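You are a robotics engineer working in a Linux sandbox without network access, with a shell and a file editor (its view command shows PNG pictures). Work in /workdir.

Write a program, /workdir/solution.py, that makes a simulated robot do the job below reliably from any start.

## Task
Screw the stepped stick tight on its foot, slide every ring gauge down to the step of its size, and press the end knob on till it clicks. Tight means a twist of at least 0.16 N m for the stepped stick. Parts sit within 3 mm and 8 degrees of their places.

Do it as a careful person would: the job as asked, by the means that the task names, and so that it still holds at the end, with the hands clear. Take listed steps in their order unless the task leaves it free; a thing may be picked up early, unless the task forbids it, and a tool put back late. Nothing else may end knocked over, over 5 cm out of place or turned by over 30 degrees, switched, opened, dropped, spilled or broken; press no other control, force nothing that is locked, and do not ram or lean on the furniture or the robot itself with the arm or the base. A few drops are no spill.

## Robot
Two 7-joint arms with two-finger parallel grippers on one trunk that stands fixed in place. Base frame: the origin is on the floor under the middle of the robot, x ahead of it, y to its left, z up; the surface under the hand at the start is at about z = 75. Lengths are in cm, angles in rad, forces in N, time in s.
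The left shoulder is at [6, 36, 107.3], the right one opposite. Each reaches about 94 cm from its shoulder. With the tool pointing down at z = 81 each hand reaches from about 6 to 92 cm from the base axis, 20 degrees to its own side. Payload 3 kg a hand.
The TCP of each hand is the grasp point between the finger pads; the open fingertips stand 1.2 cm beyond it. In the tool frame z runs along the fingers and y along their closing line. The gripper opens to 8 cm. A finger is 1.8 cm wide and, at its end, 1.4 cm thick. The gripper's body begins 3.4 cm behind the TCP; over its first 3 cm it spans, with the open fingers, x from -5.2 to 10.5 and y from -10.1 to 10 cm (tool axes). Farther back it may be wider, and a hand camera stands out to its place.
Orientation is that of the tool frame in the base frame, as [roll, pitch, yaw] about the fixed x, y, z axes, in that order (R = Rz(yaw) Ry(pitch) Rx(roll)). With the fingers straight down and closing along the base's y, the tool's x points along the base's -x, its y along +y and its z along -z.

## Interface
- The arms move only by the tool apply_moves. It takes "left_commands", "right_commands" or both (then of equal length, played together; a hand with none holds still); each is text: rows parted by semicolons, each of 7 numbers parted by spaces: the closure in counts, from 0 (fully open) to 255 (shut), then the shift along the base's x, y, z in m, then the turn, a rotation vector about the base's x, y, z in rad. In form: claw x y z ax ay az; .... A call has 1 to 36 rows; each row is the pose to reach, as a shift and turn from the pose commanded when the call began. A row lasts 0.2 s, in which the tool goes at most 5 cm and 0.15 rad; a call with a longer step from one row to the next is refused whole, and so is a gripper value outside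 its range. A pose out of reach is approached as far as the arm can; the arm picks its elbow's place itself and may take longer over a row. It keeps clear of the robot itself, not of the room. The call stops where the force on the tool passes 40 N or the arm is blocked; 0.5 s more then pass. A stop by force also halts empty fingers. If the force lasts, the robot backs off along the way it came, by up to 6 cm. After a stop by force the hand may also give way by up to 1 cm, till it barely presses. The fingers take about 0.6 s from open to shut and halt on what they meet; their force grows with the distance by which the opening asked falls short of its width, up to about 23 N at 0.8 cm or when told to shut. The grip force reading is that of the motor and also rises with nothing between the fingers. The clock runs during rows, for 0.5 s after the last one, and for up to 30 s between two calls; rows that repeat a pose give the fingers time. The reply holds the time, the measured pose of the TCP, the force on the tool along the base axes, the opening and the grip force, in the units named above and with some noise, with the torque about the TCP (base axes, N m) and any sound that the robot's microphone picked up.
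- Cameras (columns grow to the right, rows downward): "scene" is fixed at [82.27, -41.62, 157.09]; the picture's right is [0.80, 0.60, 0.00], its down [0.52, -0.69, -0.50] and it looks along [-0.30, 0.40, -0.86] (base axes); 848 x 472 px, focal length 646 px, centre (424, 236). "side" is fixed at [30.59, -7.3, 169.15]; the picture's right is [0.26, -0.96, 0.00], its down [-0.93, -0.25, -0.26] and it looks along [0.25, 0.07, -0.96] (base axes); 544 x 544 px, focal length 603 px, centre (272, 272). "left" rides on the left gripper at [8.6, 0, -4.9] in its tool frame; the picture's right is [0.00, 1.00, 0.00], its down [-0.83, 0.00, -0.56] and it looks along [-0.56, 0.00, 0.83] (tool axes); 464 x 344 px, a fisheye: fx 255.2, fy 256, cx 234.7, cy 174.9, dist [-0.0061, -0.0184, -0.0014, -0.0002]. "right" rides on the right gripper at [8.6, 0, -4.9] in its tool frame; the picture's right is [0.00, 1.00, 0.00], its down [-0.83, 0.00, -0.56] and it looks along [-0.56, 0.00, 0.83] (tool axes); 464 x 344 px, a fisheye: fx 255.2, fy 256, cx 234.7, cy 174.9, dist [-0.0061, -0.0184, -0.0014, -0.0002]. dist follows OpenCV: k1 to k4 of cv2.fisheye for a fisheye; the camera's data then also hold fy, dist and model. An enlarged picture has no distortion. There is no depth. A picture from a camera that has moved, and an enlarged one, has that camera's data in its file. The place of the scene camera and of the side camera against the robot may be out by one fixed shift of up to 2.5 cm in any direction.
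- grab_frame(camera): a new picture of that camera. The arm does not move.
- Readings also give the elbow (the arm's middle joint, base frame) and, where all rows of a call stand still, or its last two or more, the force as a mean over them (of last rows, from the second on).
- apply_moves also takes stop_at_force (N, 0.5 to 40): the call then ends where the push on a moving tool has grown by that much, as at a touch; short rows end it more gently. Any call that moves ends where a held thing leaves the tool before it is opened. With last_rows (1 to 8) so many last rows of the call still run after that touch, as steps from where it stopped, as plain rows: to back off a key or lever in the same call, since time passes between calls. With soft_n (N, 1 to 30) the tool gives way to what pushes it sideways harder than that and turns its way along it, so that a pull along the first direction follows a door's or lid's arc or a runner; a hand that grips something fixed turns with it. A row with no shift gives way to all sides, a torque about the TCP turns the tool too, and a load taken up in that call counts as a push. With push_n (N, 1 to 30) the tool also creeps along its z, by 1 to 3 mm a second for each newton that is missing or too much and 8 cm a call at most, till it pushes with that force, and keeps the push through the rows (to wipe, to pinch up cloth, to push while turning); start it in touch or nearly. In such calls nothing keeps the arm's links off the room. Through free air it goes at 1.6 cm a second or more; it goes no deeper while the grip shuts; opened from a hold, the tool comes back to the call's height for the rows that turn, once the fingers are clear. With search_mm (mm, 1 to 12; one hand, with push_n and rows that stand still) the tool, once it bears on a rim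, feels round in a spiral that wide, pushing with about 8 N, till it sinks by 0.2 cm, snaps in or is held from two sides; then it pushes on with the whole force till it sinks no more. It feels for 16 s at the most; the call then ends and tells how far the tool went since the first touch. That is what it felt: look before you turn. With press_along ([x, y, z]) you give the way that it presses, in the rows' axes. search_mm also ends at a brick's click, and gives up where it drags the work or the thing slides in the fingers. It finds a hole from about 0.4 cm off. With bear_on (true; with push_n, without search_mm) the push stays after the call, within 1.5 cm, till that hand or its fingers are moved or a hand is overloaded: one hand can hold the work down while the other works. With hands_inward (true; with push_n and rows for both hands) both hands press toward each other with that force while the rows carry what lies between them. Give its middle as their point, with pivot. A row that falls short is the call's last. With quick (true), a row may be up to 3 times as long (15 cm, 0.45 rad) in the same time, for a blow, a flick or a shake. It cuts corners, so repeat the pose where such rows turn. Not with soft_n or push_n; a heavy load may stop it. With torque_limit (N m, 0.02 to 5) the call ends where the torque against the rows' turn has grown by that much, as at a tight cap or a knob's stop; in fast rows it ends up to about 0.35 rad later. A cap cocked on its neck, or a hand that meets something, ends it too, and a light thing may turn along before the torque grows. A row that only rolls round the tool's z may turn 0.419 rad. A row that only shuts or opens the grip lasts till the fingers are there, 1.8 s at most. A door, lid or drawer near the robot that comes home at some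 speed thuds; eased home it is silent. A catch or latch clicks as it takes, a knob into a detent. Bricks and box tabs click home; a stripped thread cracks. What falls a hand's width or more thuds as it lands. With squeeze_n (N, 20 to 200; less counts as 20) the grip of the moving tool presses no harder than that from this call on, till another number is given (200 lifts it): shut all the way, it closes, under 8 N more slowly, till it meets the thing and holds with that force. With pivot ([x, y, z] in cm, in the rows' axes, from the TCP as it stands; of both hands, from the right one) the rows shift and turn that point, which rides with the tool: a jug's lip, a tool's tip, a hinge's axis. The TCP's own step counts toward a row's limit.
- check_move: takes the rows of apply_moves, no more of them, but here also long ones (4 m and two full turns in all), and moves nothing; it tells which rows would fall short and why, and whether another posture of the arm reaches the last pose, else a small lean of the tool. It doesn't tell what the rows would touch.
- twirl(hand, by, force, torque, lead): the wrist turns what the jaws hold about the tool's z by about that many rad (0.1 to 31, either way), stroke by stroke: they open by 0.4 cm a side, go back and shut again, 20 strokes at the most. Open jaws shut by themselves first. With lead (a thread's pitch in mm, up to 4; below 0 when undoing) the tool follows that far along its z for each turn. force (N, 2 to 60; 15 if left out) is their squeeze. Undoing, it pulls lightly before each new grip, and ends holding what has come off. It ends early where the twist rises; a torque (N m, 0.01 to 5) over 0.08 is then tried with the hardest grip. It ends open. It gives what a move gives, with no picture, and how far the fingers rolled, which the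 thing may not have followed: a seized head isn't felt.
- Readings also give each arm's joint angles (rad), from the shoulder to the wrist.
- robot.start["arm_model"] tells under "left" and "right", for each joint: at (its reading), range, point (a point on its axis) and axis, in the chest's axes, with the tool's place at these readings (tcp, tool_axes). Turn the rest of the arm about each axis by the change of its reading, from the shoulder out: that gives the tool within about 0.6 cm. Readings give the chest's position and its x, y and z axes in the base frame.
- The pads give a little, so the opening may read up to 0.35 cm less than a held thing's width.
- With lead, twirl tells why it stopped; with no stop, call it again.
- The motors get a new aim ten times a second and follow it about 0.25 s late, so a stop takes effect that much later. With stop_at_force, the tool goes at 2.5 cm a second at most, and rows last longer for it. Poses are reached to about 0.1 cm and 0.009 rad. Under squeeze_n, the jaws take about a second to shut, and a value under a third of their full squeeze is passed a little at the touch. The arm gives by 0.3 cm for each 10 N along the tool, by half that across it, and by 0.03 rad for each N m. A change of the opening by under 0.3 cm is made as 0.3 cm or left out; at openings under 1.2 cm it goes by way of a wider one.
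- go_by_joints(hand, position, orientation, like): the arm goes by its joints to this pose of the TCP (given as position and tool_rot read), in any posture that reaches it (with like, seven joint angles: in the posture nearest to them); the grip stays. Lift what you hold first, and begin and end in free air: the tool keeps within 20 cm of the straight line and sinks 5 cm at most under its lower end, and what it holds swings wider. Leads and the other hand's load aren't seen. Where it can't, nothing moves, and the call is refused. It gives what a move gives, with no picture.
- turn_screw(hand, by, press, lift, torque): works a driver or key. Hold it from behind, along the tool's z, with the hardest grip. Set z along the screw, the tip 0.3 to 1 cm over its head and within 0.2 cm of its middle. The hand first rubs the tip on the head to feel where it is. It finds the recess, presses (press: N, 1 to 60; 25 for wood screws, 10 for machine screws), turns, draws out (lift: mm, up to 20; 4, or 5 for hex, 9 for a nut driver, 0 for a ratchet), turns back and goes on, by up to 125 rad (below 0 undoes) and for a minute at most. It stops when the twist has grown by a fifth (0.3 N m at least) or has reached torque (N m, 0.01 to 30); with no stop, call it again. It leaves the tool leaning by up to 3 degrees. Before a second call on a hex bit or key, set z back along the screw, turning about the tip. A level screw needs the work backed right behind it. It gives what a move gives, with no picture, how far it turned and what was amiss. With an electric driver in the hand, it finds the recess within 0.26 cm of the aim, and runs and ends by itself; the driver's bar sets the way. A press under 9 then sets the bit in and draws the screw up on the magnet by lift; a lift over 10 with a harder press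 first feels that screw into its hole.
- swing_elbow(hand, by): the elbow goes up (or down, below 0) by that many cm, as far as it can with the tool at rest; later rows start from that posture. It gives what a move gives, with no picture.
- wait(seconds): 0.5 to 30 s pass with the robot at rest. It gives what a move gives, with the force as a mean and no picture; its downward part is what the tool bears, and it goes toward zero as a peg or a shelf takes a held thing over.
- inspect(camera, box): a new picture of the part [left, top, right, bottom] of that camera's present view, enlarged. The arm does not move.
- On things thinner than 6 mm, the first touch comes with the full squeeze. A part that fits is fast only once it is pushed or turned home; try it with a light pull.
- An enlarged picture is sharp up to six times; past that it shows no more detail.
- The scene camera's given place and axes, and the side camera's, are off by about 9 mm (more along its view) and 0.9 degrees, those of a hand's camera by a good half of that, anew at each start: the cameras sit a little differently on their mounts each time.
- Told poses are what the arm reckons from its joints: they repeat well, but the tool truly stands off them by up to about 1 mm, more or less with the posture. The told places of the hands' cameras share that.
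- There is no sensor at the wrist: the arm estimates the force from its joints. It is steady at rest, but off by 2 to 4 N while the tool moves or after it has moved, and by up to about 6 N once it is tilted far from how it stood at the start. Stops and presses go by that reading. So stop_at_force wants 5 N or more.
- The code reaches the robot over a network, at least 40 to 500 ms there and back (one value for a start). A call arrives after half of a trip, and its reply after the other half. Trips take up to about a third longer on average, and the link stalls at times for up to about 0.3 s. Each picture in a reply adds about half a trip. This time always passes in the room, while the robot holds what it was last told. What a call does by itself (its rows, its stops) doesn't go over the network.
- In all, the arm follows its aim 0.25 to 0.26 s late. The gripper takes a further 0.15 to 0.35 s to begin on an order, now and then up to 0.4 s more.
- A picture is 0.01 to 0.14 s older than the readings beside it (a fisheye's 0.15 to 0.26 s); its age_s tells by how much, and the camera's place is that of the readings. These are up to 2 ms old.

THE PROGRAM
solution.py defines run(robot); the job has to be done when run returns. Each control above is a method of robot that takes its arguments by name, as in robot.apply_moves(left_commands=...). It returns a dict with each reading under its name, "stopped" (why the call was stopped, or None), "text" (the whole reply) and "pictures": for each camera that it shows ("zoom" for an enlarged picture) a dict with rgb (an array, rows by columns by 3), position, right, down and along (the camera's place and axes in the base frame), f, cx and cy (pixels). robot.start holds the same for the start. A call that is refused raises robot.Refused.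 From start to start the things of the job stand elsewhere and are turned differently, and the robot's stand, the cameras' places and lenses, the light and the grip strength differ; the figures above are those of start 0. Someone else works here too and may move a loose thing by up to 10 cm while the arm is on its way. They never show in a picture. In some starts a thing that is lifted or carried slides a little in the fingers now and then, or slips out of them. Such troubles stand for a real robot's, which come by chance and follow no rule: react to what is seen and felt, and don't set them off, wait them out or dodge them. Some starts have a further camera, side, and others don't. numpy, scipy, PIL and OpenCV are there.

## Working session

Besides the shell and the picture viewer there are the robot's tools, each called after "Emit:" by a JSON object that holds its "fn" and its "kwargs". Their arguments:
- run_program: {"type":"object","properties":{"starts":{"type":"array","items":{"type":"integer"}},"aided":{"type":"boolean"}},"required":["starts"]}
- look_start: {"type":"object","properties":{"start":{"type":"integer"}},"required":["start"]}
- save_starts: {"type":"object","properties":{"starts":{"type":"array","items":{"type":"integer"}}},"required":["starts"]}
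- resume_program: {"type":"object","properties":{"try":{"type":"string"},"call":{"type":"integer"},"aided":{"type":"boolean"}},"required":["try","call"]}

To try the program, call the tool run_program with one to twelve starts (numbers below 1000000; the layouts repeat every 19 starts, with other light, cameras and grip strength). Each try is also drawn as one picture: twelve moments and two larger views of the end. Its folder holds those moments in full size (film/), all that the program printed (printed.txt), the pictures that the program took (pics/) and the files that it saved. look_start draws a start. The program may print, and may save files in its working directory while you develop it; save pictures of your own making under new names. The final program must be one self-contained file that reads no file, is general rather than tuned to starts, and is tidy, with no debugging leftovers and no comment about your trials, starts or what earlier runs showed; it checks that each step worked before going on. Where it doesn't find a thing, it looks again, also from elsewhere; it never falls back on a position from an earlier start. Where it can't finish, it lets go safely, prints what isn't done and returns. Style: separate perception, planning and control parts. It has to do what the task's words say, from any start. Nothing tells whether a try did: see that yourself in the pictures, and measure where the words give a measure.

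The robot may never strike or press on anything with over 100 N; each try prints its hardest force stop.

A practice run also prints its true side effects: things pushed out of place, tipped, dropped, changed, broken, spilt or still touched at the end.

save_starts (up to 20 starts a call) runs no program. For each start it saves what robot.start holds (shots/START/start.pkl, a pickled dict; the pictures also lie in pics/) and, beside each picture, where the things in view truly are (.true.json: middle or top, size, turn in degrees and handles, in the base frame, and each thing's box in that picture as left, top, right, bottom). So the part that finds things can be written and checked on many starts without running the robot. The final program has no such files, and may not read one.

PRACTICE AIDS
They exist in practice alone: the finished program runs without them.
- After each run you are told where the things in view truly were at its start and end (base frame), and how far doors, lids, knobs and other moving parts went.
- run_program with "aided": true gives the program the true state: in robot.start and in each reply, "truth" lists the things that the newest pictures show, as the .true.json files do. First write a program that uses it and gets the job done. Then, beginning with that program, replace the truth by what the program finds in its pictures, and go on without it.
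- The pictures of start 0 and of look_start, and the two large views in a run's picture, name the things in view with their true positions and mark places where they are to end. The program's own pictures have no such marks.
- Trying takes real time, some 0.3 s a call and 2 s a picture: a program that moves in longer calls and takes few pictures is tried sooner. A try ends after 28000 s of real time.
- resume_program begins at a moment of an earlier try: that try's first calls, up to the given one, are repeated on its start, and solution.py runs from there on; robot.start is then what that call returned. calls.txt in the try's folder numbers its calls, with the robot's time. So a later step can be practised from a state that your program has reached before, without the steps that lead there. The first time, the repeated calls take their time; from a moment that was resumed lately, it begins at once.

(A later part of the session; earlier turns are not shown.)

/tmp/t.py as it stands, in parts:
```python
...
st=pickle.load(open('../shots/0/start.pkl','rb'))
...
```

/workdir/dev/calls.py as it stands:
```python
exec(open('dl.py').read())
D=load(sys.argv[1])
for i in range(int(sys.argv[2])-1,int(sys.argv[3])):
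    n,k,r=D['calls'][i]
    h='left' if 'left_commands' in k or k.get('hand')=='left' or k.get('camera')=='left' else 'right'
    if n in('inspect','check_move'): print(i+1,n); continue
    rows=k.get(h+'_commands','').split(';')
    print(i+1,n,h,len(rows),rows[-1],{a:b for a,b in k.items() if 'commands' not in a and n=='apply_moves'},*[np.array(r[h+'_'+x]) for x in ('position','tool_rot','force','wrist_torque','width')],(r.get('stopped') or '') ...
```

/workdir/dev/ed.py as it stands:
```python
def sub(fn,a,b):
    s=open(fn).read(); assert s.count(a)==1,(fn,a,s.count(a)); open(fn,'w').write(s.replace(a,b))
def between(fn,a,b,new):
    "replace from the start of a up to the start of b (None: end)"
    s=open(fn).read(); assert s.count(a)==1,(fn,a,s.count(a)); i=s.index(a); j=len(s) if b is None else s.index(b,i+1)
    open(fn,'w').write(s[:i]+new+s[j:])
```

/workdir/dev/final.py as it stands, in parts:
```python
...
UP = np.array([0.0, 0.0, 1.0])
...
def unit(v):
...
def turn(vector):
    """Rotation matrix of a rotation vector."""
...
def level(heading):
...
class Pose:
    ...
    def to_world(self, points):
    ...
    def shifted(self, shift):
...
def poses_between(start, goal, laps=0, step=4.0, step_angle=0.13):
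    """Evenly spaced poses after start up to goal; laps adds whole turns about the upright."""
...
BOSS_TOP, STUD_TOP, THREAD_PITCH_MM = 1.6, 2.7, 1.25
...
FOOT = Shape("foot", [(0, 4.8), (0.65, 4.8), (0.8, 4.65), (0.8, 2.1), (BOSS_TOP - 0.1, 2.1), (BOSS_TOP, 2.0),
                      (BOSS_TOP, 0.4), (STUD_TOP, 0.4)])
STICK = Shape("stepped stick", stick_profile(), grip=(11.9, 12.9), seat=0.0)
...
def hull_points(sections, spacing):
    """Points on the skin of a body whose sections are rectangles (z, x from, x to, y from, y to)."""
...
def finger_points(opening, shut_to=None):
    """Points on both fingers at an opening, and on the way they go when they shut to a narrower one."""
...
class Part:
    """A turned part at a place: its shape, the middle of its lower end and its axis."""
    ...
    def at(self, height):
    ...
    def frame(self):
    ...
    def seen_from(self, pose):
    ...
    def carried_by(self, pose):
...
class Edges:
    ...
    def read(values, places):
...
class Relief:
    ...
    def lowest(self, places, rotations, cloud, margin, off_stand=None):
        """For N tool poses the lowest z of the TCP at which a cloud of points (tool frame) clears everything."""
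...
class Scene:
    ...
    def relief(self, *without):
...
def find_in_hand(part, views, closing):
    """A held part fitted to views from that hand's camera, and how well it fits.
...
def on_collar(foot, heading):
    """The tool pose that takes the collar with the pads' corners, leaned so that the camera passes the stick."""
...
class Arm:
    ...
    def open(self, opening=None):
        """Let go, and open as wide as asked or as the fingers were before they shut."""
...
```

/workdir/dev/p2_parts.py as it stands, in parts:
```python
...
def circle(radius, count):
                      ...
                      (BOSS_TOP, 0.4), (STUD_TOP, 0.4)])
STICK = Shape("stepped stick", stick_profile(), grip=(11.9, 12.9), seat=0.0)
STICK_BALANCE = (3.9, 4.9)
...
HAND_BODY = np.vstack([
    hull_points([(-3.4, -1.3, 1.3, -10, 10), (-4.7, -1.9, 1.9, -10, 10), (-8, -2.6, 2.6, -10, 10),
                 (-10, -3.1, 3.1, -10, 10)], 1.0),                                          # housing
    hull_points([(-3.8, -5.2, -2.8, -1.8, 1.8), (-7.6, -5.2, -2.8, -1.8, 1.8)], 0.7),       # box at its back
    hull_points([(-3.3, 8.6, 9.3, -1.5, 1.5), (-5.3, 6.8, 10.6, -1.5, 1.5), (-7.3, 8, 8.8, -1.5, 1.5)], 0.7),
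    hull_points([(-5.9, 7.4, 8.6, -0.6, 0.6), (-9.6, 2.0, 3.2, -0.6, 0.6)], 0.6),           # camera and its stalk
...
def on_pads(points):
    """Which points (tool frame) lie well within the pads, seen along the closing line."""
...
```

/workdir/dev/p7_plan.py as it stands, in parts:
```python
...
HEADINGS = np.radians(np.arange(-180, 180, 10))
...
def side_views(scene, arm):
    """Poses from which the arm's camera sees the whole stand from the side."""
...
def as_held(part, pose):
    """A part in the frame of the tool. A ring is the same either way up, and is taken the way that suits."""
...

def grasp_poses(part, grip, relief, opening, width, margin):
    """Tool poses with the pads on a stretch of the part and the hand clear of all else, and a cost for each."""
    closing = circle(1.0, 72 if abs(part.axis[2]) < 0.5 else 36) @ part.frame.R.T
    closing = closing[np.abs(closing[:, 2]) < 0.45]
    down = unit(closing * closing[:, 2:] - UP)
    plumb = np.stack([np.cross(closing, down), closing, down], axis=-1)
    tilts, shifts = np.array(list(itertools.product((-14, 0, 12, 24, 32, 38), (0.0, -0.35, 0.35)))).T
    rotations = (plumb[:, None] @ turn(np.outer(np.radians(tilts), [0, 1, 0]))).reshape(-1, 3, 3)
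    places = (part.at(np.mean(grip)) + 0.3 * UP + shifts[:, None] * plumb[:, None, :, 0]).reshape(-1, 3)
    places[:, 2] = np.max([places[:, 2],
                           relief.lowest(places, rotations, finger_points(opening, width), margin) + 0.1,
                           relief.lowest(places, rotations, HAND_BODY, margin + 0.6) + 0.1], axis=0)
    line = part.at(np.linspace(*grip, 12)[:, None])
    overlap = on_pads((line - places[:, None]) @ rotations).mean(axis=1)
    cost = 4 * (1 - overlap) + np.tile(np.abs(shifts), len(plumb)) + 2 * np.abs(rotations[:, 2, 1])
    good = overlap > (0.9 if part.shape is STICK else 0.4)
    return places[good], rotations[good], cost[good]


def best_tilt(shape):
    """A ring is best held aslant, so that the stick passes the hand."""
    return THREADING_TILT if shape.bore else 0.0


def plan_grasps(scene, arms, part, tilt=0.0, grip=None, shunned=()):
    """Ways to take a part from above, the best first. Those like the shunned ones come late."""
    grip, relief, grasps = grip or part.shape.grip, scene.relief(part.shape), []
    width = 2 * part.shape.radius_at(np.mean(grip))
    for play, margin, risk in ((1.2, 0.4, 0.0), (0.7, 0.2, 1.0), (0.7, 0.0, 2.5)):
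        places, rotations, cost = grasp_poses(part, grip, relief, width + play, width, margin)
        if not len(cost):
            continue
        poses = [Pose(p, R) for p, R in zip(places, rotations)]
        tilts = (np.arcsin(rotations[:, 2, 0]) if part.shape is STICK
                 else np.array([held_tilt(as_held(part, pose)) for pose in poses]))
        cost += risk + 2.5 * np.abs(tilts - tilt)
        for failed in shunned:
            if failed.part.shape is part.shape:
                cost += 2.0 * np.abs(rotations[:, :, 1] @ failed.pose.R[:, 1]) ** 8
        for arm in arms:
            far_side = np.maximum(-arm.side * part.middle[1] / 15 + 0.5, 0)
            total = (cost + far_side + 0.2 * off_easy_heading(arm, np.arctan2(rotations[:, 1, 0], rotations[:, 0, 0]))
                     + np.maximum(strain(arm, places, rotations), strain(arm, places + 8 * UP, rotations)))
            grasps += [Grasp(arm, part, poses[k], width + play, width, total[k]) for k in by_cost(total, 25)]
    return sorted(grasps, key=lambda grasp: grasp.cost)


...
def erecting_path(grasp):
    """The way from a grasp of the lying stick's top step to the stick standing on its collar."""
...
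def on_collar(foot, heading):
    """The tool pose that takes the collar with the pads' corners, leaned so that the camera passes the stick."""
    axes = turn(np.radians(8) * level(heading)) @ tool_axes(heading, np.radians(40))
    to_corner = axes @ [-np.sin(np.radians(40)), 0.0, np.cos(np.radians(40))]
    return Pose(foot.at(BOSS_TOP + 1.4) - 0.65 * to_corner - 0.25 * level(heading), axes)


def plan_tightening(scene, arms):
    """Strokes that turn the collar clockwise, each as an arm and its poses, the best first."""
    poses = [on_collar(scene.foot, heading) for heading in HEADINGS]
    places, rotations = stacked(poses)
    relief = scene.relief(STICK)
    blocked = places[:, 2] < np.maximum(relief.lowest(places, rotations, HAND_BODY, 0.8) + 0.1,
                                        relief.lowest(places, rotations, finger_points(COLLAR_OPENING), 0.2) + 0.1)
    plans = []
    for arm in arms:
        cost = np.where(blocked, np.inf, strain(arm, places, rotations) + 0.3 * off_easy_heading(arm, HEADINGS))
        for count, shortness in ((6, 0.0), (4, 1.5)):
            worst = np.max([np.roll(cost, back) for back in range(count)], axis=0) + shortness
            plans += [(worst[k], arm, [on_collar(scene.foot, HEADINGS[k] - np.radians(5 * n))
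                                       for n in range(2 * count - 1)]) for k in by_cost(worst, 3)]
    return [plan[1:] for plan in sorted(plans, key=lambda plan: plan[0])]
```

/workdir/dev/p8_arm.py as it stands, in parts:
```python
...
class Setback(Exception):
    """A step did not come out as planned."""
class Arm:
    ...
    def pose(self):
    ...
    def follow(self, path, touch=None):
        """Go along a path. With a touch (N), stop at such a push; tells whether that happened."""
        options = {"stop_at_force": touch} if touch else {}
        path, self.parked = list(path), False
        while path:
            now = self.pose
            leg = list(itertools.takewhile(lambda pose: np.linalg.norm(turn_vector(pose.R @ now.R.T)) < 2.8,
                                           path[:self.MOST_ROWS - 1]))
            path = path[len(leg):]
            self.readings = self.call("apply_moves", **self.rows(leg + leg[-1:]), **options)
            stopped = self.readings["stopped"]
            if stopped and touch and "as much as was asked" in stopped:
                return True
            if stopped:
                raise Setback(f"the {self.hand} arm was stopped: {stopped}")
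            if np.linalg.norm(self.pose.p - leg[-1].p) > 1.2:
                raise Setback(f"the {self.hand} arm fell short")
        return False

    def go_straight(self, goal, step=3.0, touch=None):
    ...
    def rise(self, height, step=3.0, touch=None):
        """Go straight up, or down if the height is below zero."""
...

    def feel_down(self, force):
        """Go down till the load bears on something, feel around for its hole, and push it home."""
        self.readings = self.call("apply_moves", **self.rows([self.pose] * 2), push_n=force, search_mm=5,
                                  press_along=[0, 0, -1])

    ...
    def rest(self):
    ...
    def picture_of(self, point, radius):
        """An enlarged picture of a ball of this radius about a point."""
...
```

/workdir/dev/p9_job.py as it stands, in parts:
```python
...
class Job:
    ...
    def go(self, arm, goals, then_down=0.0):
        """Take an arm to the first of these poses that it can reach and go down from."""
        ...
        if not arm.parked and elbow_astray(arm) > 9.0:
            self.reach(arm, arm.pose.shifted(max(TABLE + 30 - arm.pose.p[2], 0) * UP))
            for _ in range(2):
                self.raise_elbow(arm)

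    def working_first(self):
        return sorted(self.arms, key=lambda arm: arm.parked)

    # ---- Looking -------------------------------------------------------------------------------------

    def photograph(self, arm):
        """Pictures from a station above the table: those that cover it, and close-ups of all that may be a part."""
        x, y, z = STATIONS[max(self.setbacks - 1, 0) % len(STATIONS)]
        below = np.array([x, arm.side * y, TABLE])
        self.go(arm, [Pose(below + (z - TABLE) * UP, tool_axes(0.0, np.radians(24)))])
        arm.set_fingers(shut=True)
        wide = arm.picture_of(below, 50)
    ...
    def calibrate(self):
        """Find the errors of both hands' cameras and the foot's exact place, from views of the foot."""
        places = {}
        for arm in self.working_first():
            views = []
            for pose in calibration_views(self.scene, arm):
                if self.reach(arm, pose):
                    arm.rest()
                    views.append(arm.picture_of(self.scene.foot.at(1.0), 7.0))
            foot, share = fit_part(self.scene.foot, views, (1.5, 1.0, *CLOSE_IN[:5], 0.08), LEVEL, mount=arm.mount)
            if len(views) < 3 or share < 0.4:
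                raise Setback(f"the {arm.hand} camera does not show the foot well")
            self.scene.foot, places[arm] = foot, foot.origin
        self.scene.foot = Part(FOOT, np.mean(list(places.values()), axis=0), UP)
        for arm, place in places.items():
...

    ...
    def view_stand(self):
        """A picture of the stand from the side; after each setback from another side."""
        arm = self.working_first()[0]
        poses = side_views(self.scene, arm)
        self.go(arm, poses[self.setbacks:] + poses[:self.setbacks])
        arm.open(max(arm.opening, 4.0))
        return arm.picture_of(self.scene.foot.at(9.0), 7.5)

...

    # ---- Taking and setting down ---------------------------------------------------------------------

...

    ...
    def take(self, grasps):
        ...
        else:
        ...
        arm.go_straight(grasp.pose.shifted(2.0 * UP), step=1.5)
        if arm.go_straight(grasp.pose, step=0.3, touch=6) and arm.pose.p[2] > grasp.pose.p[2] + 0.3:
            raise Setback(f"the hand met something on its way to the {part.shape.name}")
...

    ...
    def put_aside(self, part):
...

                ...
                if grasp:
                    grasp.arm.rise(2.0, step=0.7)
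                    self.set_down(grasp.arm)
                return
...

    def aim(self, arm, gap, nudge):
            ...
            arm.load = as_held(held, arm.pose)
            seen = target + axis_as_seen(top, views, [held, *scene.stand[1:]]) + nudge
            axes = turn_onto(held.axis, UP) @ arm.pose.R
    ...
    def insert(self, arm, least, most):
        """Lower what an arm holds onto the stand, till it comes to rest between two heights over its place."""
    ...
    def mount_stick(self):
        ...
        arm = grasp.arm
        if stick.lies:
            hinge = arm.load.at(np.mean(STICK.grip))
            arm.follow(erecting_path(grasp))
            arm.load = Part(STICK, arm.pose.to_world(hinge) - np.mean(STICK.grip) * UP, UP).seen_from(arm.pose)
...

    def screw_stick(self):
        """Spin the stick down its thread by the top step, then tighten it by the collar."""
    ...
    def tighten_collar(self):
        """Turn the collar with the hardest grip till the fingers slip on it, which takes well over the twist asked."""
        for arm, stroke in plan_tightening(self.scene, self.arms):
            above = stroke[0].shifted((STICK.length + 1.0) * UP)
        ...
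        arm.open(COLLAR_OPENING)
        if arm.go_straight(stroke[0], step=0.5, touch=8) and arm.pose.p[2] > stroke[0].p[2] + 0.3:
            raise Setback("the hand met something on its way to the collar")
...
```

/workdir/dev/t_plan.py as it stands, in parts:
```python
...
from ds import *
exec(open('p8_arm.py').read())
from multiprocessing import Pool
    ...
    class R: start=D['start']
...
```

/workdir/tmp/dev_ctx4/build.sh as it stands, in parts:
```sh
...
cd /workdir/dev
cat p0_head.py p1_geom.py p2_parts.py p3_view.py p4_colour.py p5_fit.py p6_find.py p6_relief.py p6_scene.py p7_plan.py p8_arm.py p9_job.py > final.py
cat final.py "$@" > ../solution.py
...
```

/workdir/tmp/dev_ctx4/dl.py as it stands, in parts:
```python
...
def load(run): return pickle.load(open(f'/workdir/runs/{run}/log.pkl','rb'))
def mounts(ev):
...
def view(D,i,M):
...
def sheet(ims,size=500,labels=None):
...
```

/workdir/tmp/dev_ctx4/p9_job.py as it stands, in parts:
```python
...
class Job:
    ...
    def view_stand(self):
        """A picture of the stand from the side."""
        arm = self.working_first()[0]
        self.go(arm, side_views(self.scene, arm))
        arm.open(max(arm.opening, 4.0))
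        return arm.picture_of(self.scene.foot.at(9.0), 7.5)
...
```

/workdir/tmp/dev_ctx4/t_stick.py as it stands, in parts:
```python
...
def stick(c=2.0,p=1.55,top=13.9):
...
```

```bash
cd /workdir/runs; grep -n -B2 -A1 "passed its limit" 014_start0/printed.txt | cut -c1-260 | head -40; cd ../dev; cat > s4.py <<'E'
exec(open('dl.py').read())
D=load('030_start49'); M=mounts(D['ev'][-1])
ims=[view(D,i,M).rgb[:,:,::-1].copy() for i in (132,133,134,170,206,243)]
sheet(ims,500,[132,133,134,170,206,243])
E
python3 s4.py; sed -n 72,92p ../runs/030_start49/printed.txt | cut -c1-200
```

```text
25-lift t 330.6 [73.82, -21.42, 79.42] [-3.141, -0.579, 0.0] F [-1.9, 1.8, -0.4] T [-0.45, -0.35, -0.14] w 2.46 22.8
26-    {'name': 'green ring gauge', 'centre': [74.0, -21.5, 78.4], 'size': [2.6, 2.6, 0.9], 'yaw': -84.0, 'tilt': 0, 'foot_top_z': [77.9, 78.8]}
27:STOP stopped in row 3 (right hand): the force on the tool passed its limit at 40 N (the readings are from after the stop); the commanded pose is now the measured one
28:  TXT ['right hand out of reach, approached as far as the arm can: row 2 (row 2: the arm would meet the other arm; short by 2.7 cm and 0.0 rad)', 'stops so far: 1, the hardest at 40 N', 'stopped in row 3 (right hand): the force on the tool passed its limit 
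29-  TXT ['right hand out of reach, approached as far as the arm can: row 2 (row 2: the arm would meet the other arm; short by 0.4 cm and 0.0 rad)', 'stops so far: 1, the hardest at 40 N']
Setback: the right arm was stopped: stopped in row 5 (right hand): the force on the tool passed its limit at 40 N (the readings are from after the stop); the commanded pose is now the measured one.
  939 #530 recover 
  944 #533 survey 
  951 #537    stick_on_foot p244 0.049709316250798
  991 #583    read_scene p277 foot [65.51  6.54 75.  ] blue [56.6 12.  75.4] 0; oran [52.1  1.  75.4] 0; gree [ 50.9 -11.5  75.4] 0; purp [49.6  7.7 75.4] 0; yell [57.1  5.6 75.4] 0; red  [72.4 -5.9 7
  991 #583 screw_stick 
 1016 #587    stick_on_foot p278 0.03788836391795769
 1016 #587 tighten_collar 
 1054 #605    has_turned p280 (np.False_, 0.99)
 1054 #605 slide_on_ring blue ring gauge
 1075 #613    find_again p281 blue r 0.77 moved[ 0.03 -0.1   0.  ] tilt 0.0 err[0.06 0.03 0.05] tilt 0/0
 1081 #616    take left h20 t38 c1.5 w2.78 z76.62
 1087 #621    find_in_hand p282 blue r 0.77 moved[-0.11  0.03 -0.07] tilt 1.1 err[-0.07 -0.   -0.03] tilt 1/0
 1087 #621    axis_as_seen p282 [-0.03  0.    0.  ]
 1096 #623      down 11.63 of 11.66  F [-1.9  1.9  0.4] over 1.65
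 1105 #628    find_on_stick p283 blue r 0.83 over -0.04 err[-0.    0.04 -0.09] tilt 1/0
 1105 #628 slide_on_ring orange ring gauge
 1113 #632    find_again p284 orange 0.80 moved[-0.05 -0.09  0.  ] tilt 0.0 err[-0.02  0.05  0.05] tilt 0/0
 1118 #635    take left h10 t38 c1.9 w2.59 z76.64
 1125 #640    find_in_hand p285 orange 0.69 moved[-0.05  0.05 -0.04] tilt 1.0 err[-0.02 -0.01 -0.03] tilt 1/0
 1125 #640    axis_as_seen p285 [ 0.   -0.01  0.  ]
```

View /workdir/tmp/sheet.png

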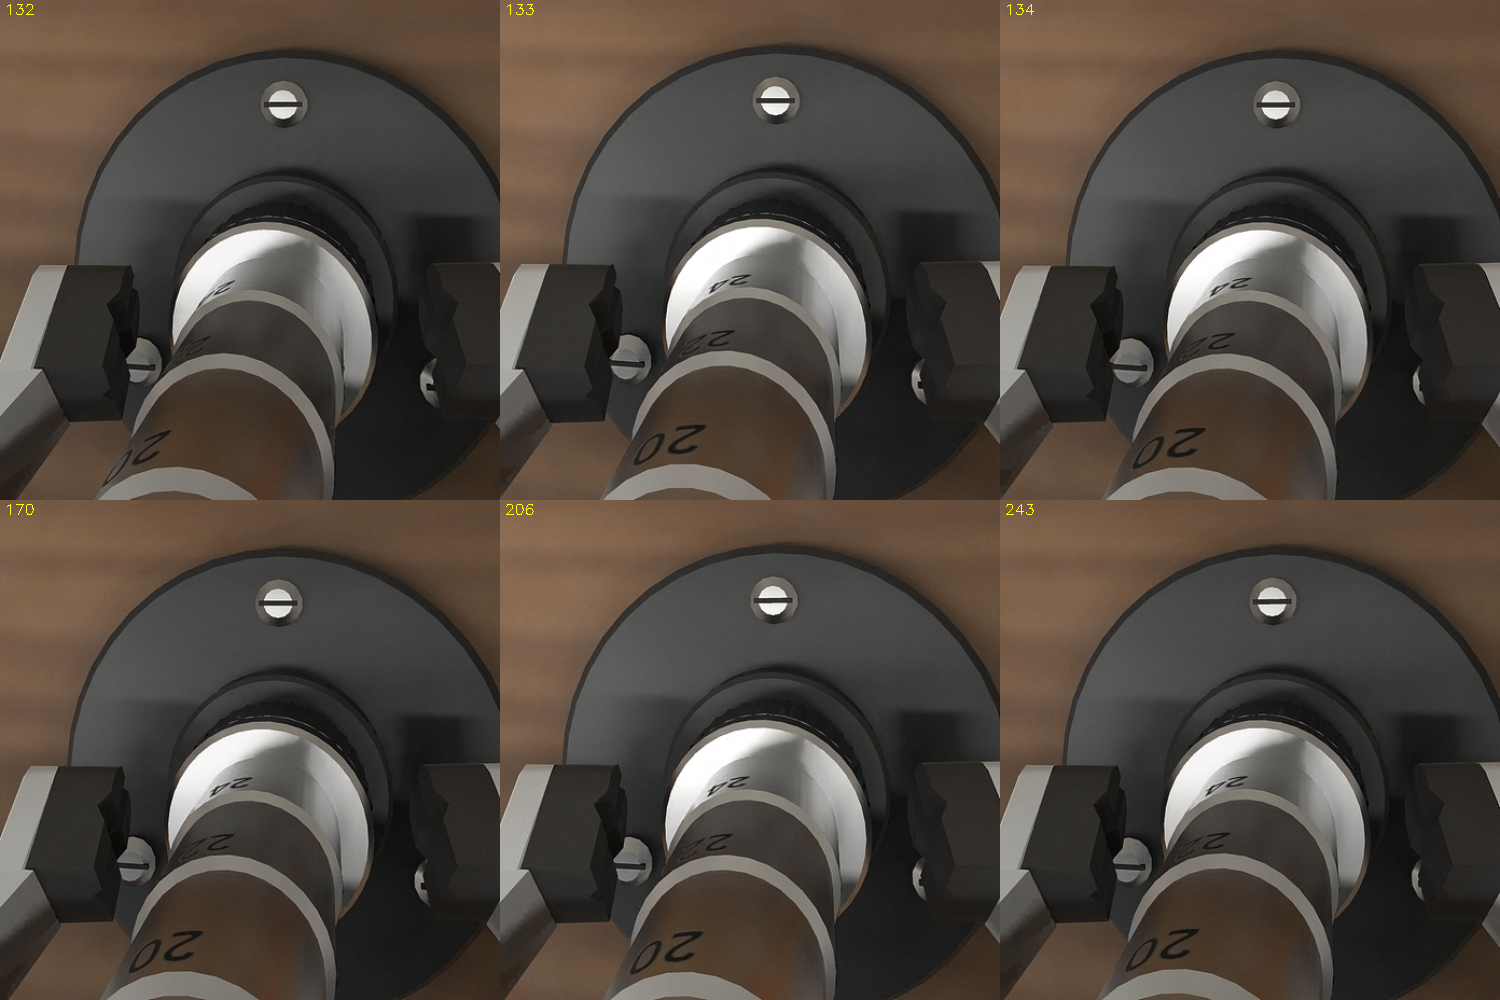

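```bash
cd /workdir/dev; cat > s5.py <<'E'
exec(open('dl.py').read())
from scipy.spatial import cKDTree
foot=Part(FOOT,np.array([0,0,75.]),UP); st=Part(STICK,foot.at(BOSS_TOP),UP)
S=cKDTree(st.frame.to_world(STICK.surface)); F=cKDTree(foot.frame.to_world(FOOT.surface))
comp={'housing':hull_points([(-3.4, -1.3, 1.3, -10, 10), (-4.7, -1.9, 1.9, -10, 10), (-8, -2.6, 2.6, -10, 10),(-10, -3.1, 3.1, -10, 10)], .2),
'box':hull_points([(-3.8, -5.2, -2.8, -1.8, 1.8), (-7.6, -5.2, -2.8, -1.8, 1.8)], 0.2),
'cam':hull_points([(-3.3, 8.6, 9.3, -1.5, 1.5), (-5.3, 6.8, 10.6, -1.5, 1.5), (-7.3, 8, 8.8, -1.5, 1.5)], 0.2),
'stalk':hull_points([(-5.9, 7.4, 8.6, -0.6, 0.6), (-9.6, 2.0, 3.2, -0.6, 0.6)], 0.2),'fingers':finger_points(3.4)}
P=on_collar(foot,0.0); print(P.p)
for n,c in comp.items():
    w=P.to_world(c); print(n,'stick %.2f foot %.2f table %.2f'%(S.query(w)[0].min(),F.query(w)[0].min(),w[:,2].min()-75))
E
python3 s5.py; grep -h has_turned ../runs/*/printed.txt | sed 's/.*(np.//' | sort | uniq -c; python3 calls.py 030_start49 384 387;  python3 calls.py 030_start49 456 459; python3 calls.py 030_start49 527 530; python3 calls.py 030_start49 597 604
```

```text
[-0.25 -0.09 78.64]
housing stick 0.48 foot 4.02 table 4.00
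box stick 3.45 foot 3.10 table 2.97
cam stick 0.63 foot 9.42 table 11.41
stalk stick 0.11 foot 9.95 table 12.12
fingers stick 0.03 foot 0.41 table 1.86
      1 False_, 0.81)
      1 False_, 0.84)
      2 False_, 0.86)
      1 False_, 0.88)
      1 False_, 0.89)
      1 False_, 0.9)
      1 False_, 0.93)
      2 False_, 0.95)
      1 False_, 0.97)
      2 False_, 0.98)
      2 False_, 0.99)
      1 True_, 0.25)
      1 True_, 0.37)
      2 True_, 0.39)
      1 True_, 0.4)
      1 True_, 0.43)
      1 True_, 0.44)
      1 True_, 0.45)
      1 True_, 0.47)
      1 True_, 0.49)
      1 True_, 0.51)
      1 True_, 0.56)
      1 True_, 0.58)
      1 True_, 0.64)
      1 True_, 0.66)
      1 True_, 0.7)
      1 True_, 0.75)
384 wait right 1  {} [65.18  6.38 78.61] [-2.96 -0.69 -0.11] [ 2.6 -0.1  1. ] [-0.02  0.34  0.09] 4.99 
385 inspect
386 apply_moves right 3 255 0.00000 0.00000 0.00000 0.00000 0.00000 0.00000 {} [65.19  6.41 78.63] [-2.97 -0.69 -0.1 ] [ 4.5  1.  -0.5] [-0.22  0.12  0.38] 3.42 
387 apply_moves right 11 255 0.00009 0.00228 0.00014 0.00725 -0.00318 -0.88164 {} [65.14  6.57 78.67] [-2.97 -0.69 -0.53] [3.1 0.1 1.2] [-0.04  0.28 -0.03] 3.39 stopped in row 7 (right hand): the force
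456 wait right 1  {} [65.21  6.39 78.67] [-2.97 -0.69 -0.12] [2.2 1.6 0.8] [-0.12  0.39  0.02] 4.96 
457 inspect
458 apply_moves right 3 255 0.00000 0.00000 0.00000 0.00000 0.00000 0.00000 {} [65.23  6.42 78.69] [-2.98 -0.69 -0.1 ] [3.6 3.2 0.8] [-0.53  0.23  0.24] 3.42 
459 apply_moves right 11 255 -0.00031 0.00218 -0.00046 0.01071 -0.01133 -0.87393 {} [65.26  6.52 78.78] [-2.97 -0.7  -0.51] [ 1.2 -1.5  1.2] [-0.03  0.14  0.16] 3.39 stopped in row 6 (right hand): the force
527 wait right 1  {} [65.2   6.42 78.64] [-2.96 -0.69 -0.12] [1.2 0.3 1.4] [-0.09  0.12  0.07] 4.96 
528 inspect
529 apply_moves right 3 255 0.00000 0.00000 0.00000 0.00000 0.00000 0.00000 {} [65.21  6.43 78.66] [-2.97 -0.69 -0.11] [2.5 3.6 0.8] [-0.36  0.03  0.14] 3.42 
530 apply_moves right 11 255 -0.00011 0.00208 -0.00016 0.00548 -0.00456 -0.87328 {} [65.32  6.46 78.71] [-2.97 -0.69 -0.42] [1.1 1.4 2.1] [-0.25  0.23  0.03] 3.46 stopped in row 5 (right hand): the force
597 wait right 1  {} [65.14  6.36 78.63] [-2.96 -0.69 -0.11] [ 0.3  0.3 -0.2] [0.04 0.04 0.2 ] 5.06 
598 inspect
599 apply_moves right 3 255 0.00000 0.00000 0.00000 0.00000 0.00000 0.00000 {} [65.16  6.43 78.66] [-2.97 -0.69 -0.1 ] [2.3 2.8 1.2] [-0.23  0.11  0.37] 3.42 
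600 apply_moves right 11 255 0.00039 0.00208 -0.00016 0.00861 -0.00400 -0.88036 {} [65.26  6.58 78.75] [-2.97 -0.7  -0.98] [3.6 3.8 3.4] [-0.61  0.51  0.55] 3.46 
601 apply_moves right 3 96 0.00000 0.00000 0.00000 0.00000 0.00000 0.00000 {} [65.27  6.58 78.77] [-2.98 -0.7  -0.97] [1.7 0.2 0.1] [-0.05  0.22  0.14] 5.02 
602 apply_moves right 12 96 -0.00091 -0.00165 -0.00126 0.01745 0.00154 0.86416 {} [65.07  6.38 78.49] [-2.93 -0.68 -0.15] [2.  0.6 1.9] [-0.03  0.34  0.16] 5.02 
603 apply_moves right 2 96 0.00109 0.00035 0.00154 -0.02447 -0.00681 0.01467 {} [65.2   6.46 78.67] [-2.96 -0.69 -0.12] [2.2 0.8 0.1] [-0.07  0.15  0.19] 5.02 
604 wait right 1  {} [65.2   6.46 78.65] [-2.96 -0.69 -0.12] [ 2.   0.9 -0.1] [-0.06  0.12  0.2 ] 5.02 
```

```bash
cd /workdir/runs; sed -n 4,50p 030_start37/printed.txt | cut -c1-180; cd ../dev; python3 calls.py 030_start37 124 132;  python3 calls.py 030_start37 204 212; cat > s4.py <<'E'
exec(open('dl.py').read())
D=load('030_start37'); M=mounts(D['ev'][-1])
I=[50,51,52,91,92,93]
ims=[view(D,i,M).rgb[:,:,::-1].copy() for i in I]
sheet(ims,500,I)
E
python3 s4.py
```

```text
  163 #101 mount_stick 
  163 #101 put_aside end knob
  212 #109    find_again p48 end kn 0.50 moved[-0.08  0.01  0.  ] tilt 0.0 err[-0.19  0.14 -0.15] tilt 0/10
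  220 #112    take right h-20 t-0 c0.3 w1.84 z77.17
  228 #116      down 1.98 of 2.00  F [0.  1.8 0.9] over -14.57
  232 #119    find_again p49 end kn 0.83 moved[0.27 0.05 0.  ] tilt 0.0 err[-0.03  0.03  0.05] tilt 0/0
  232 #119 mount_stick 
  244 #123    find_again p50 steppe 0.44 moved[ 0.03 -0.01  0.03] tilt 85.0 err[-0.08  0.06  0.17] tilt 85/85
  252 #126    take right h-140 t85 c0.6 w1.08 z78.15
  269 #133    find_in_hand p52 steppe 0.15 moved[4.33 1.3  0.75] tilt 22.8 err[ 6.27  2.3  -2.73] tilt 23/62
Setback: the stepped stick does not show in the hand.
  269 #133 recover 
  280 #137      down 1.97 of 2.00  F [ 0.5 -0.2 -2.1] over -1.46
  284 #140    find_again p53 steppe 0.15 moved[ 0.25 -1.16  0.  ] tilt 0.0 err[0.3  0.66 5.75] tilt 0/96
  288 #142 survey 
  298 #146    stick_on_foot p54 None
  364 #195    read_scene p90 foot [70.43 -8.47 75.  ] step [ 48.8 -16.   76. ] 96; blue [ 52.7 -27.3  75.4] 0; oran [79.4  1.7 75.4] 0; gree [ 65.3 -16.8  76.4] 0; purp [58.9 -5.4 
  364 #195 mount_stick 
  414 #203    find_again p91 steppe 0.63 moved[-0.13  0.14 -0.04] tilt 96.0 err[-0.23  0.05 -0.19] tilt 96/96
  422 #206    take right h21 t96 c0.0 w1.09 z76.29
  436 #213    find_in_hand p93 steppe 0.15 moved[ 2.09  0.72 -0.08] tilt 9.3 err[ 5.81  2.15 -4.05] tilt 9/69
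Setback: the stepped stick does not show in the hand.
  436 #213 recover 
  446 #217      down 2.03 of 2.00  F [ 0.   0.8 -1.7] over -1.59
  450 #220    find_again p94 steppe 0.22 moved[ 0.05 -0.2   0.  ] tilt 0.0 err[0.96 0.21 5.75] tilt 0/96
  454 #222 survey 
  466 #227    stick_on_foot p95 None
  534 #277    read_scene p132 foot [70.43 -8.47 75.  ] step [ 47.9 -14.4  76.1] 96; blue [ 52.7 -27.2  75.4] 0; oran [79.4  1.7 75.4] 0; gree [ 65.2 -16.9  76.4] 0; purp [59.  -5.3
  534 #277 mount_stick 
  580 #285    find_again p133 steppe 0.60 moved[ 0.01 -0.01 -0.03] tilt 96.0 err[-0.22  0.05 -0.12] tilt 96/96
  588 #288    take right h20 t96 c0.0 w1.09 z76.33
  601 #295    find_in_hand p135 steppe 0.62 moved[-2.98 -0.97  0.52] tilt 14.8 err[-0.03  0.1   0.02] tilt 15/15
  601 #295    axis_as_seen p135 [0.05 0.1  0.  ]
  606 #299    find_in_hand p137 steppe 0.66 moved[0.17 0.08 0.05] tilt 0.7 err[0.02 0.08 0.1 ] tilt 1/1
  606 #299    axis_as_seen p137 [0.04 0.05 0.  ]
  611 #303    find_in_hand p139 steppe 0.64 moved[-0.03  0.03 -0.03] tilt 0.2 err[0.01 0.05 0.06] tilt 0/0
  611 #303    axis_as_seen p139 [0.   0.07 0.  ]
  618 #305      down 1.69 of 2.30 TOUCH F [ 0.5  1.3 -0.9] over 0.61
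  620 #306 screw_stick 
  629 #310    stick_on_foot p140 0.5070178697673811
  638 #314      down 3.55 of 3.50  F [-1.7 -0.1  0.8] 
  699 #315     twirl None ['fingers rolled: 16.825', 'strokes: 7']
  748 #316     twirl the twist at the wrist rose to the torque asked for ['fingers rolled: 8.796', 'strokes: 6', 'stopped: the twist at the wrist rose to the torque asked for']
  756 #321    stick_on_foot p141 0.030740890112511465
  756 #321 tighten_collar 
  800 #339    has_turned p143 (np.True_, 0.58)
  815 #346    has_turned p144 (np.False_, 0.86)
124 apply_moves right 8 181 -0.00043 0.00036 -0.09859 -0.00174 0.00115 -0.00395 {} [ 69.7  -11.02  80.13] [ 3.14  0.   -2.45] [1.3 0.3 1.7] [-0.05  0.17  0.11] 2.35 
125 apply_moves right 8 181 -0.00033 0.00036 -0.02019 -0.00046 -0.00038 0.00505 {'stop_at_force': 6} [ 69.66 -10.96  78.12] [ 3.14 -0.   -2.44] [1.  0.9 3.1] [-0.27  0.3   0.19] 2.35 
126 apply_moves right 3 255 0.00000 0.00000 0.00000 0.00000 0.00000 0.00000 {} [ 69.66 -10.98  78.15] [ 3.14 -0.   -2.44] [ 0.4 -0.3  3.5] [-0.13  0.15  0.  ] 1.08 
127 apply_moves right 25 255 0.10738 0.08833 0.09627 0.00160 -0.00127 -0.00000 {} [79.52 -2.85 87.82] [ 3.14 -0.   -2.44] [-1.5 -0.1 -4.4] [-0.24  0.09  0.13] 1.09 
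128 apply_moves right 4 255 0.00000 0.00000 0.02000 0.00000 -0.00000 0.00000 {} [79.42 -2.85 89.75] [ 3.14  0.   -2.44] [ 0.6 -0.4 -1.7] [0.   0.49 0.21] 1.09 
129 check_move
130 apply_moves right 29 255 -0.09044 -0.05523 0.02455 -0.00245 -0.00142 2.79107 {} [70.61 -8.28 92.22] [-3.14  0.    0.35] [-0.2  0.8 -2. ] [-0.14 -0.05  0.11] 1.09 
131 wait right 1  {} [70.61 -8.28 92.22] [-3.14  0.    0.35] [-0.1  0.9 -1.8] [-0.15 -0.05  0.11] 1.09 
132 inspect
204 apply_moves right 8 181 0.00022 0.00109 -0.09890 -0.00007 -0.00430 0.00532 {} [ 53.69 -13.84  78.29] [-3.14 -0.    0.37] [-0.5  0.6 -0.2] [-0.21  0.2   0.18] 2.3 
205 apply_moves right 8 181 -0.00008 0.00009 -0.01990 -0.00070 0.00295 -0.00369 {'stop_at_force': 6} [ 53.73 -13.76  76.33] [-3.14 -0.    0.37] [-0.7  1.6  1. ] [-0.33  0.11  0.11] 2.3 
206 apply_moves right 3 255 0.00000 0.00000 0.00000 0.00000 0.00000 0.00000 {} [ 53.72 -13.82  76.29] [-3.14 -0.    0.37] [-1.1  1.4  1.2] [-0.32  0.16  0.12] 1.09 
207 apply_moves right 25 255 -0.13294 -0.05014 0.12004 -0.00034 0.00201 -0.00000 {} [ 40.47 -18.87  88.33] [-3.14  0.    0.37] [ 1.   0.2 -2.1] [0.06 0.02 0.19] 1.1 
208 apply_moves right 4 255 0.00000 0.00000 0.02000 0.00000 0.00000 0.00000 {} [ 40.46 -18.81  90.32] [-3.14  0.    0.37] [ 0.5  0.  -2.9] [ 0.13  0.07 -0.08] 1.1 
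209 check_move
210 apply_moves right 16 255 0.29952 0.10450 0.02431 0.00000 0.00000 -0.02093 {} [70.34 -8.38 92.72] [-3.14 -0.    0.35] [-0.5 -1.  -2.5] [-0.1  -0.19  0.14] 1.1 
211 wait right 1  {} [70.34 -8.38 92.72] [-3.14 -0.    0.35] [-0.4 -0.8 -2.5] [-0.12 -0.18  0.14] 1.1 
212 inspect
```

View /workdir/tmp/sheet.png

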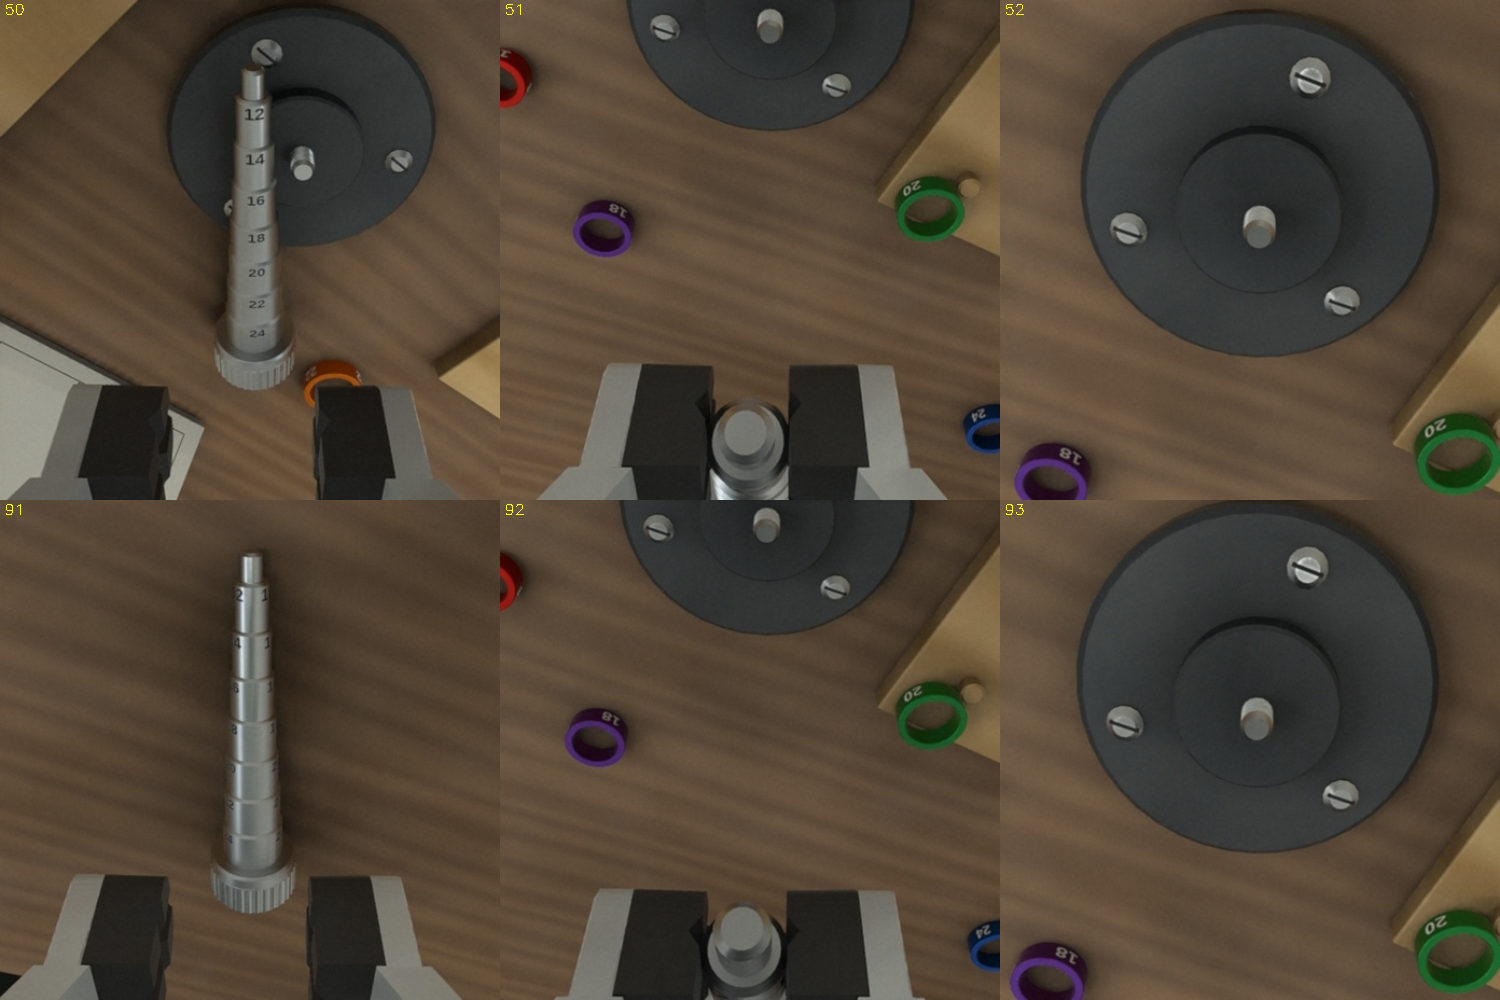

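```bash
cd /workdir/dev; python3 - <<'E'
from ed import *
sub('p2_parts.py','grip=(11.9, 12.9), seat=0.0)','grip=(12.05, 12.75), seat=0.0)')
between('p7_plan.py','def grasp_poses','def best_tilt','''def grasp_poses(part, grip, reliefs, opening, width, margin):
    """Tool poses with the pads on a stretch of the part and the hand clear, and a cost for each.

    The reliefs are those without and with the part."""
    closing = circle(1.0, 72 if abs(part.axis[2]) < 0.5 else 36) @ part.frame.R.T
    closing = closing[np.abs(closing[:, 2]) < 0.45]
    down = unit(closing * closing[:, 2:] - UP)
    plumb = np.stack([np.cross(closing, down), closing, down], axis=-1)
    tilts, shifts = np.array(list(itertools.product((-14, 0, 12, 24, 32, 38), (0.0, -0.35, 0.35)))).T
    rotations = (plumb[:, None] @ turn(np.outer(np.radians(tilts), [0, 1, 0]))).reshape(-1, 3, 3)
    places = (part.at(np.mean(grip)) + 0.3 * UP + shifts[:, None] * plumb[:, None, :, 0]).reshape(-1, 3)
    if grip is STICK.grip:
        # Near the pads' corner, so that the shoulder of the next step passes their edge as the stick swings.
        toward_collar = -rotations[:, :, 0] * np.sign(rotations[:, :, 0] @ part.axis)[:, None] * part.lies
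        places = part.at(np.mean(grip)) - 0.37 * toward_collar - 0.62 * rotations[:, :, 2]
    places[:, 2] = np.max([places[:, 2],
                           reliefs[0].lowest(places, rotations, finger_points(opening, width), margin) + 0.1,
                           reliefs[1].lowest(places, rotations, HAND_BODY, margin + 0.6) + 0.1], axis=0)
    line = part.at(np.linspace(*grip, 12)[:, None])
    overlap = on_pads((line - places[:, None]) @ rotations).mean(axis=1)
    cost = 4 * (1 - overlap) + np.tile(np.abs(shifts), len(plumb)) + 2 * np.abs(rotations[:, 2, 1])
    good = overlap > (0.9 if part.shape is STICK else 0.4)
    return places[good], rotations[good], cost[good]


''')
sub('p7_plan.py','''    grip, relief, grasps = grip or part.shape.grip, scene.relief(part.shape), []''','''    grip, reliefs, grasps = grip or part.shape.grip, (scene.relief(part.shape), scene.relief()), []''')
sub('p7_plan.py','grasp_poses(part, grip, relief, width + play','grasp_poses(part, grip, reliefs, width + play')
sub('p7_plan.py','turn(np.radians(8) * level(heading))','turn(np.radians(11) * level(heading))')
sub('p7_plan.py','''[on_collar(scene.foot, HEADINGS[k] - np.radians(5 * n))
                                       for n in range(2 * count - 1)])''','''[on_collar(scene.foot, HEADINGS[k] - np.radians(2.5 * n))
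                                       for n in range(4 * count - 3)])''')
sub('p8_arm.py','''            if stopped and touch and "as much as was asked" in stopped:''','''            if stopped and touch and "the force on the tool" in stopped:''')
sub('p8_arm.py','''    def feel_down(''','''    def ease_to(self, goal):
        """Go straight to a pose close by things, the last bit slowly. Tells whether the hand got there."""
        near = goal.shifted(0.6 * unit(self.pose.p - goal.p))
        path = poses_between(self.pose, near, step=0.4) + poses_between(near, goal, step=0.12)
        return not self.follow(path, touch=7) or self.pose.p[2] < goal.p[2] + 0.3

    def feel_down(''')
sub('p9_job.py','''        if arm.go_straight(grasp.pose, step=0.3, touch=6) and arm.pose.p[2] > grasp.pose.p[2] + 0.3:''','''        if not arm.ease_to(grasp.pose):''')
sub('p9_job.py','''        if arm.go_straight(stroke[0], step=0.5, touch=8) and arm.pose.p[2] > stroke[0].p[2] + 0.3:''','''        if not arm.ease_to(stroke[0]):''')
sub('p9_job.py','''        for arm, stroke in plan_tightening(self.scene, self.arms):''','''        for arm, stroke in self.in_turn(plan_tightening(self.scene, self.arms)):''')
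sub('p9_job.py','''        """A picture of the stand from the side; after each setback from another side."""
        arm = self.working_first()[0]
        poses = side_views(self.scene, arm)
        self.go(arm, poses[self.setbacks:] + poses[:self.setbacks])
''','''        """A picture of the stand from the side."""
        arm = self.working_first()[0]
        self.go(arm, self.in_turn(side_views(self.scene, arm)))
''')
sub('p9_job.py','''    # ---- Looking ---''','''    def in_turn(self, choices):
        """The choices, with another one first after each setback."""
        return choices[self.setbacks:] + choices[:self.setbacks]

    # ---- Looking ---''')
sub('p9_job.py','''    # ---- Taking and setting down ---''','''    def look_in_hand(self, arm):
        """See how a part sits in the hand. Gives the pictures, which also show what is right under it."""
        arm.rest()
        held = arm.load.carried_by(arm.pose)
        views = ([arm.picture_of(held.at(8.0), 4.5), arm.picture_of(held.origin, 5.5)] if held.shape is STICK
                 else [arm.picture_of(held.at(-0.6), 3.2)])
        held, share = find_in_hand(held, views, arm.pose.R[:, 1])
        if share < (0.42 if held.shape is STICK else 0.25):
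            raise Setback(f"the {held.shape.name} is not in the hand as it should be")
        arm.load = as_held(held, arm.pose)
        return views

    # ---- Taking and setting down ---''')
between('p9_job.py','''            arm.rest()
            held = arm.load.carried_by(arm.pose)
            views = ([arm.picture_of(held.at(8.0), 4.5), arm.picture_of(held.origin, 5.5)] if shape is STICK''','            seen = target + axis_as_seen','''            views = self.look_in_hand(arm)
            held = arm.load.carried_by(arm.pose)
''')
between('p9_job.py','''        if stick.lies:
            hinge''','''        arm.rise(2.0, step=0.7)
        self.insert(arm, 0.25''','''        if stick.lies:
            self.erect(grasp)
''')
sub('p9_job.py','''    def screw_stick(self):''','''    def erect(self, grasp):
        """Raise the top of the lying stick, so that it swings upright between the pads; if it doesn't, lay it back."""
        arm, path, grip = grasp.arm, erecting_path(grasp), np.mean(STICK.grip)
        hinge = arm.load.at(grip)
        arm.follow(path)
        arm.load = Part(STICK, arm.pose.to_world(hinge) - grip * UP, UP).seen_from(arm.pose)
        try:
            self.look_in_hand(arm)
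        except Setback:
            arm.follow([*path[::-1], grasp.pose], touch=15)
            arm.open()
            raise

    def screw_stick(self):''')
E
grep -h -o "stopped in row [0-9]* ([a-z]* hand): [^;]*" -r ../runs/0[0-2]*/printed.txt | sed 's/.*hand): //' | sed 's/[0-9.]* N/X N/g' | sort | uniq -c; python3 - <<'E'
exec(open('/workdir/dev/dl.py').read())
D=load('030_start49'); print({r['stopped'][26:] for n,k,r in D['calls'] if r.get('stopped')})
E
cat t_plan.py | head -40
```

```text
     10 it sank and bears again, or is held from two sides
     12 the arm was blocked
     50 the arm was blocked (forearm on something outside)
     12 the force on the tool changed by as much as was asked
      2 the force on the tool passed its limit at X N (the readings are from after the stop)
     10 the held thing left the tool
      2 the torque grew by the amount asked
{'strokes slip, at about 0.20 N m', "and): the force on the tool changed by as much as was asked; the commanded pose now lies on the row's line, as far along as the tool got", "d): the force on the tool changed by as much as was asked; the commanded pose now lies on the row's line, as far along as the tool got", 'nd): the force on the tool passed its limit at 40 N (the readings are from after the stop); the commanded pose is now the measured one', "nd): the force on the tool changed by as much as was asked; the commanded pose now lies on the row's line, as far along as the tool got", 'd): it sank and bears again, or is held from two sides; the commanded pose is now the measured one'}
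import os; os.environ['OMP_NUM_THREADS']=os.environ['OPENBLAS_NUM_THREADS']='1'
from ds import *
exec(open('p8_arm.py').read())
from multiprocessing import Pool
cv2.setNumThreads(1)
def scene_of(s):
    D=pickle.load(open(RUNS[s]+'/log.pkl','rb')); T=D['truth']; F=np.array(T['crucible']['centre'])+[0.9,-36.8,0]; F[2]=75
    class R: start=D['start']
    arms=[Arm(R,h) for h in('left','right')]; foot=Part(FOOT,F,UP)
    ground=Relief(np.load(f'../tmp/ground{s}.npy')).with_parts([foot])
    loose={sh:(lambda p: flat_on(ground,p) if p.tilt<0.02 else p)(Part(sh,*x)) for sh,x in zip(LOOSE,pickle.load(open(f'../tmp/parts{s}.pkl','rb')))}
    return Scene(foot,ground,loose,[]),arms
def d(g): return f"{g.arm.hand[0]}{np.degrees(g.pose.swing_and_twist()[1]):.0f}/{np.degrees(held_tilt(g.held)):.0f} c{g.cost:.1f}"
def one(s):
    sc,arms=scene_of(s); t=time.time(); line=f'{s:2d} '
    G=[g for g in plan_grasps(sc,arms,sc.loose[STICK])[:12] if can_be_erected(sc,g)]
    line+='stick '+(d(G[0]) if G else 'NO '+str([d(g) for g in plan_grasps(sc,arms,sc.loose[STICK],grip=STICK_BALANCE)[:1]]))
    P=plan_tightening(sc,arms); line+=' tight '+(f"{P[0][0].hand[0]}{np.degrees(P[0][1][0].swing_and_twist()[1]):.0f}x{len(P[0][1])}" if P else 'NO')
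    built=replace(sc,loose={k:v for k,v in sc.loose.items() if k is not STICK},stand=[sc.place_of(STICK)])
    for sh in LOOSE[1:]:
        p=sc.loose[sh]; G=plan_grasps(built,arms,p,best_tilt(sh)); ok=[g for g in G[:10] if can_be_seated(built,g)]
        line+=f' |{sh.name[:3]}'+(f'({sc.off_foot(p):.0f})' if sc.off_foot(p)<12 else '')+' '
        if ok: line+=d(ok[0])+(f' d{seating(built,ok[0].held,ok[0].opening,np.zeros(1))[2][0]:.1f}' if sh in RINGS[:3] else '')
        else:
            line+=('RELOC '+d(G[0]) if G else 'NONE')
            G=plan_grasps(sc,arms,p); line+=' early '+(d(G[0]) if G else 'NONE!!')
        built.stand=built.stand+[sc.place_of(sh)]; del built.loose[sh]
    return line+' %.0fs'%(time.time()-t)
if __name__=='__main__':
    for line in Pool(2).imap(one,[int(a) for a in sys.argv[1:]] or sorted(RUNS)): print(line)
```

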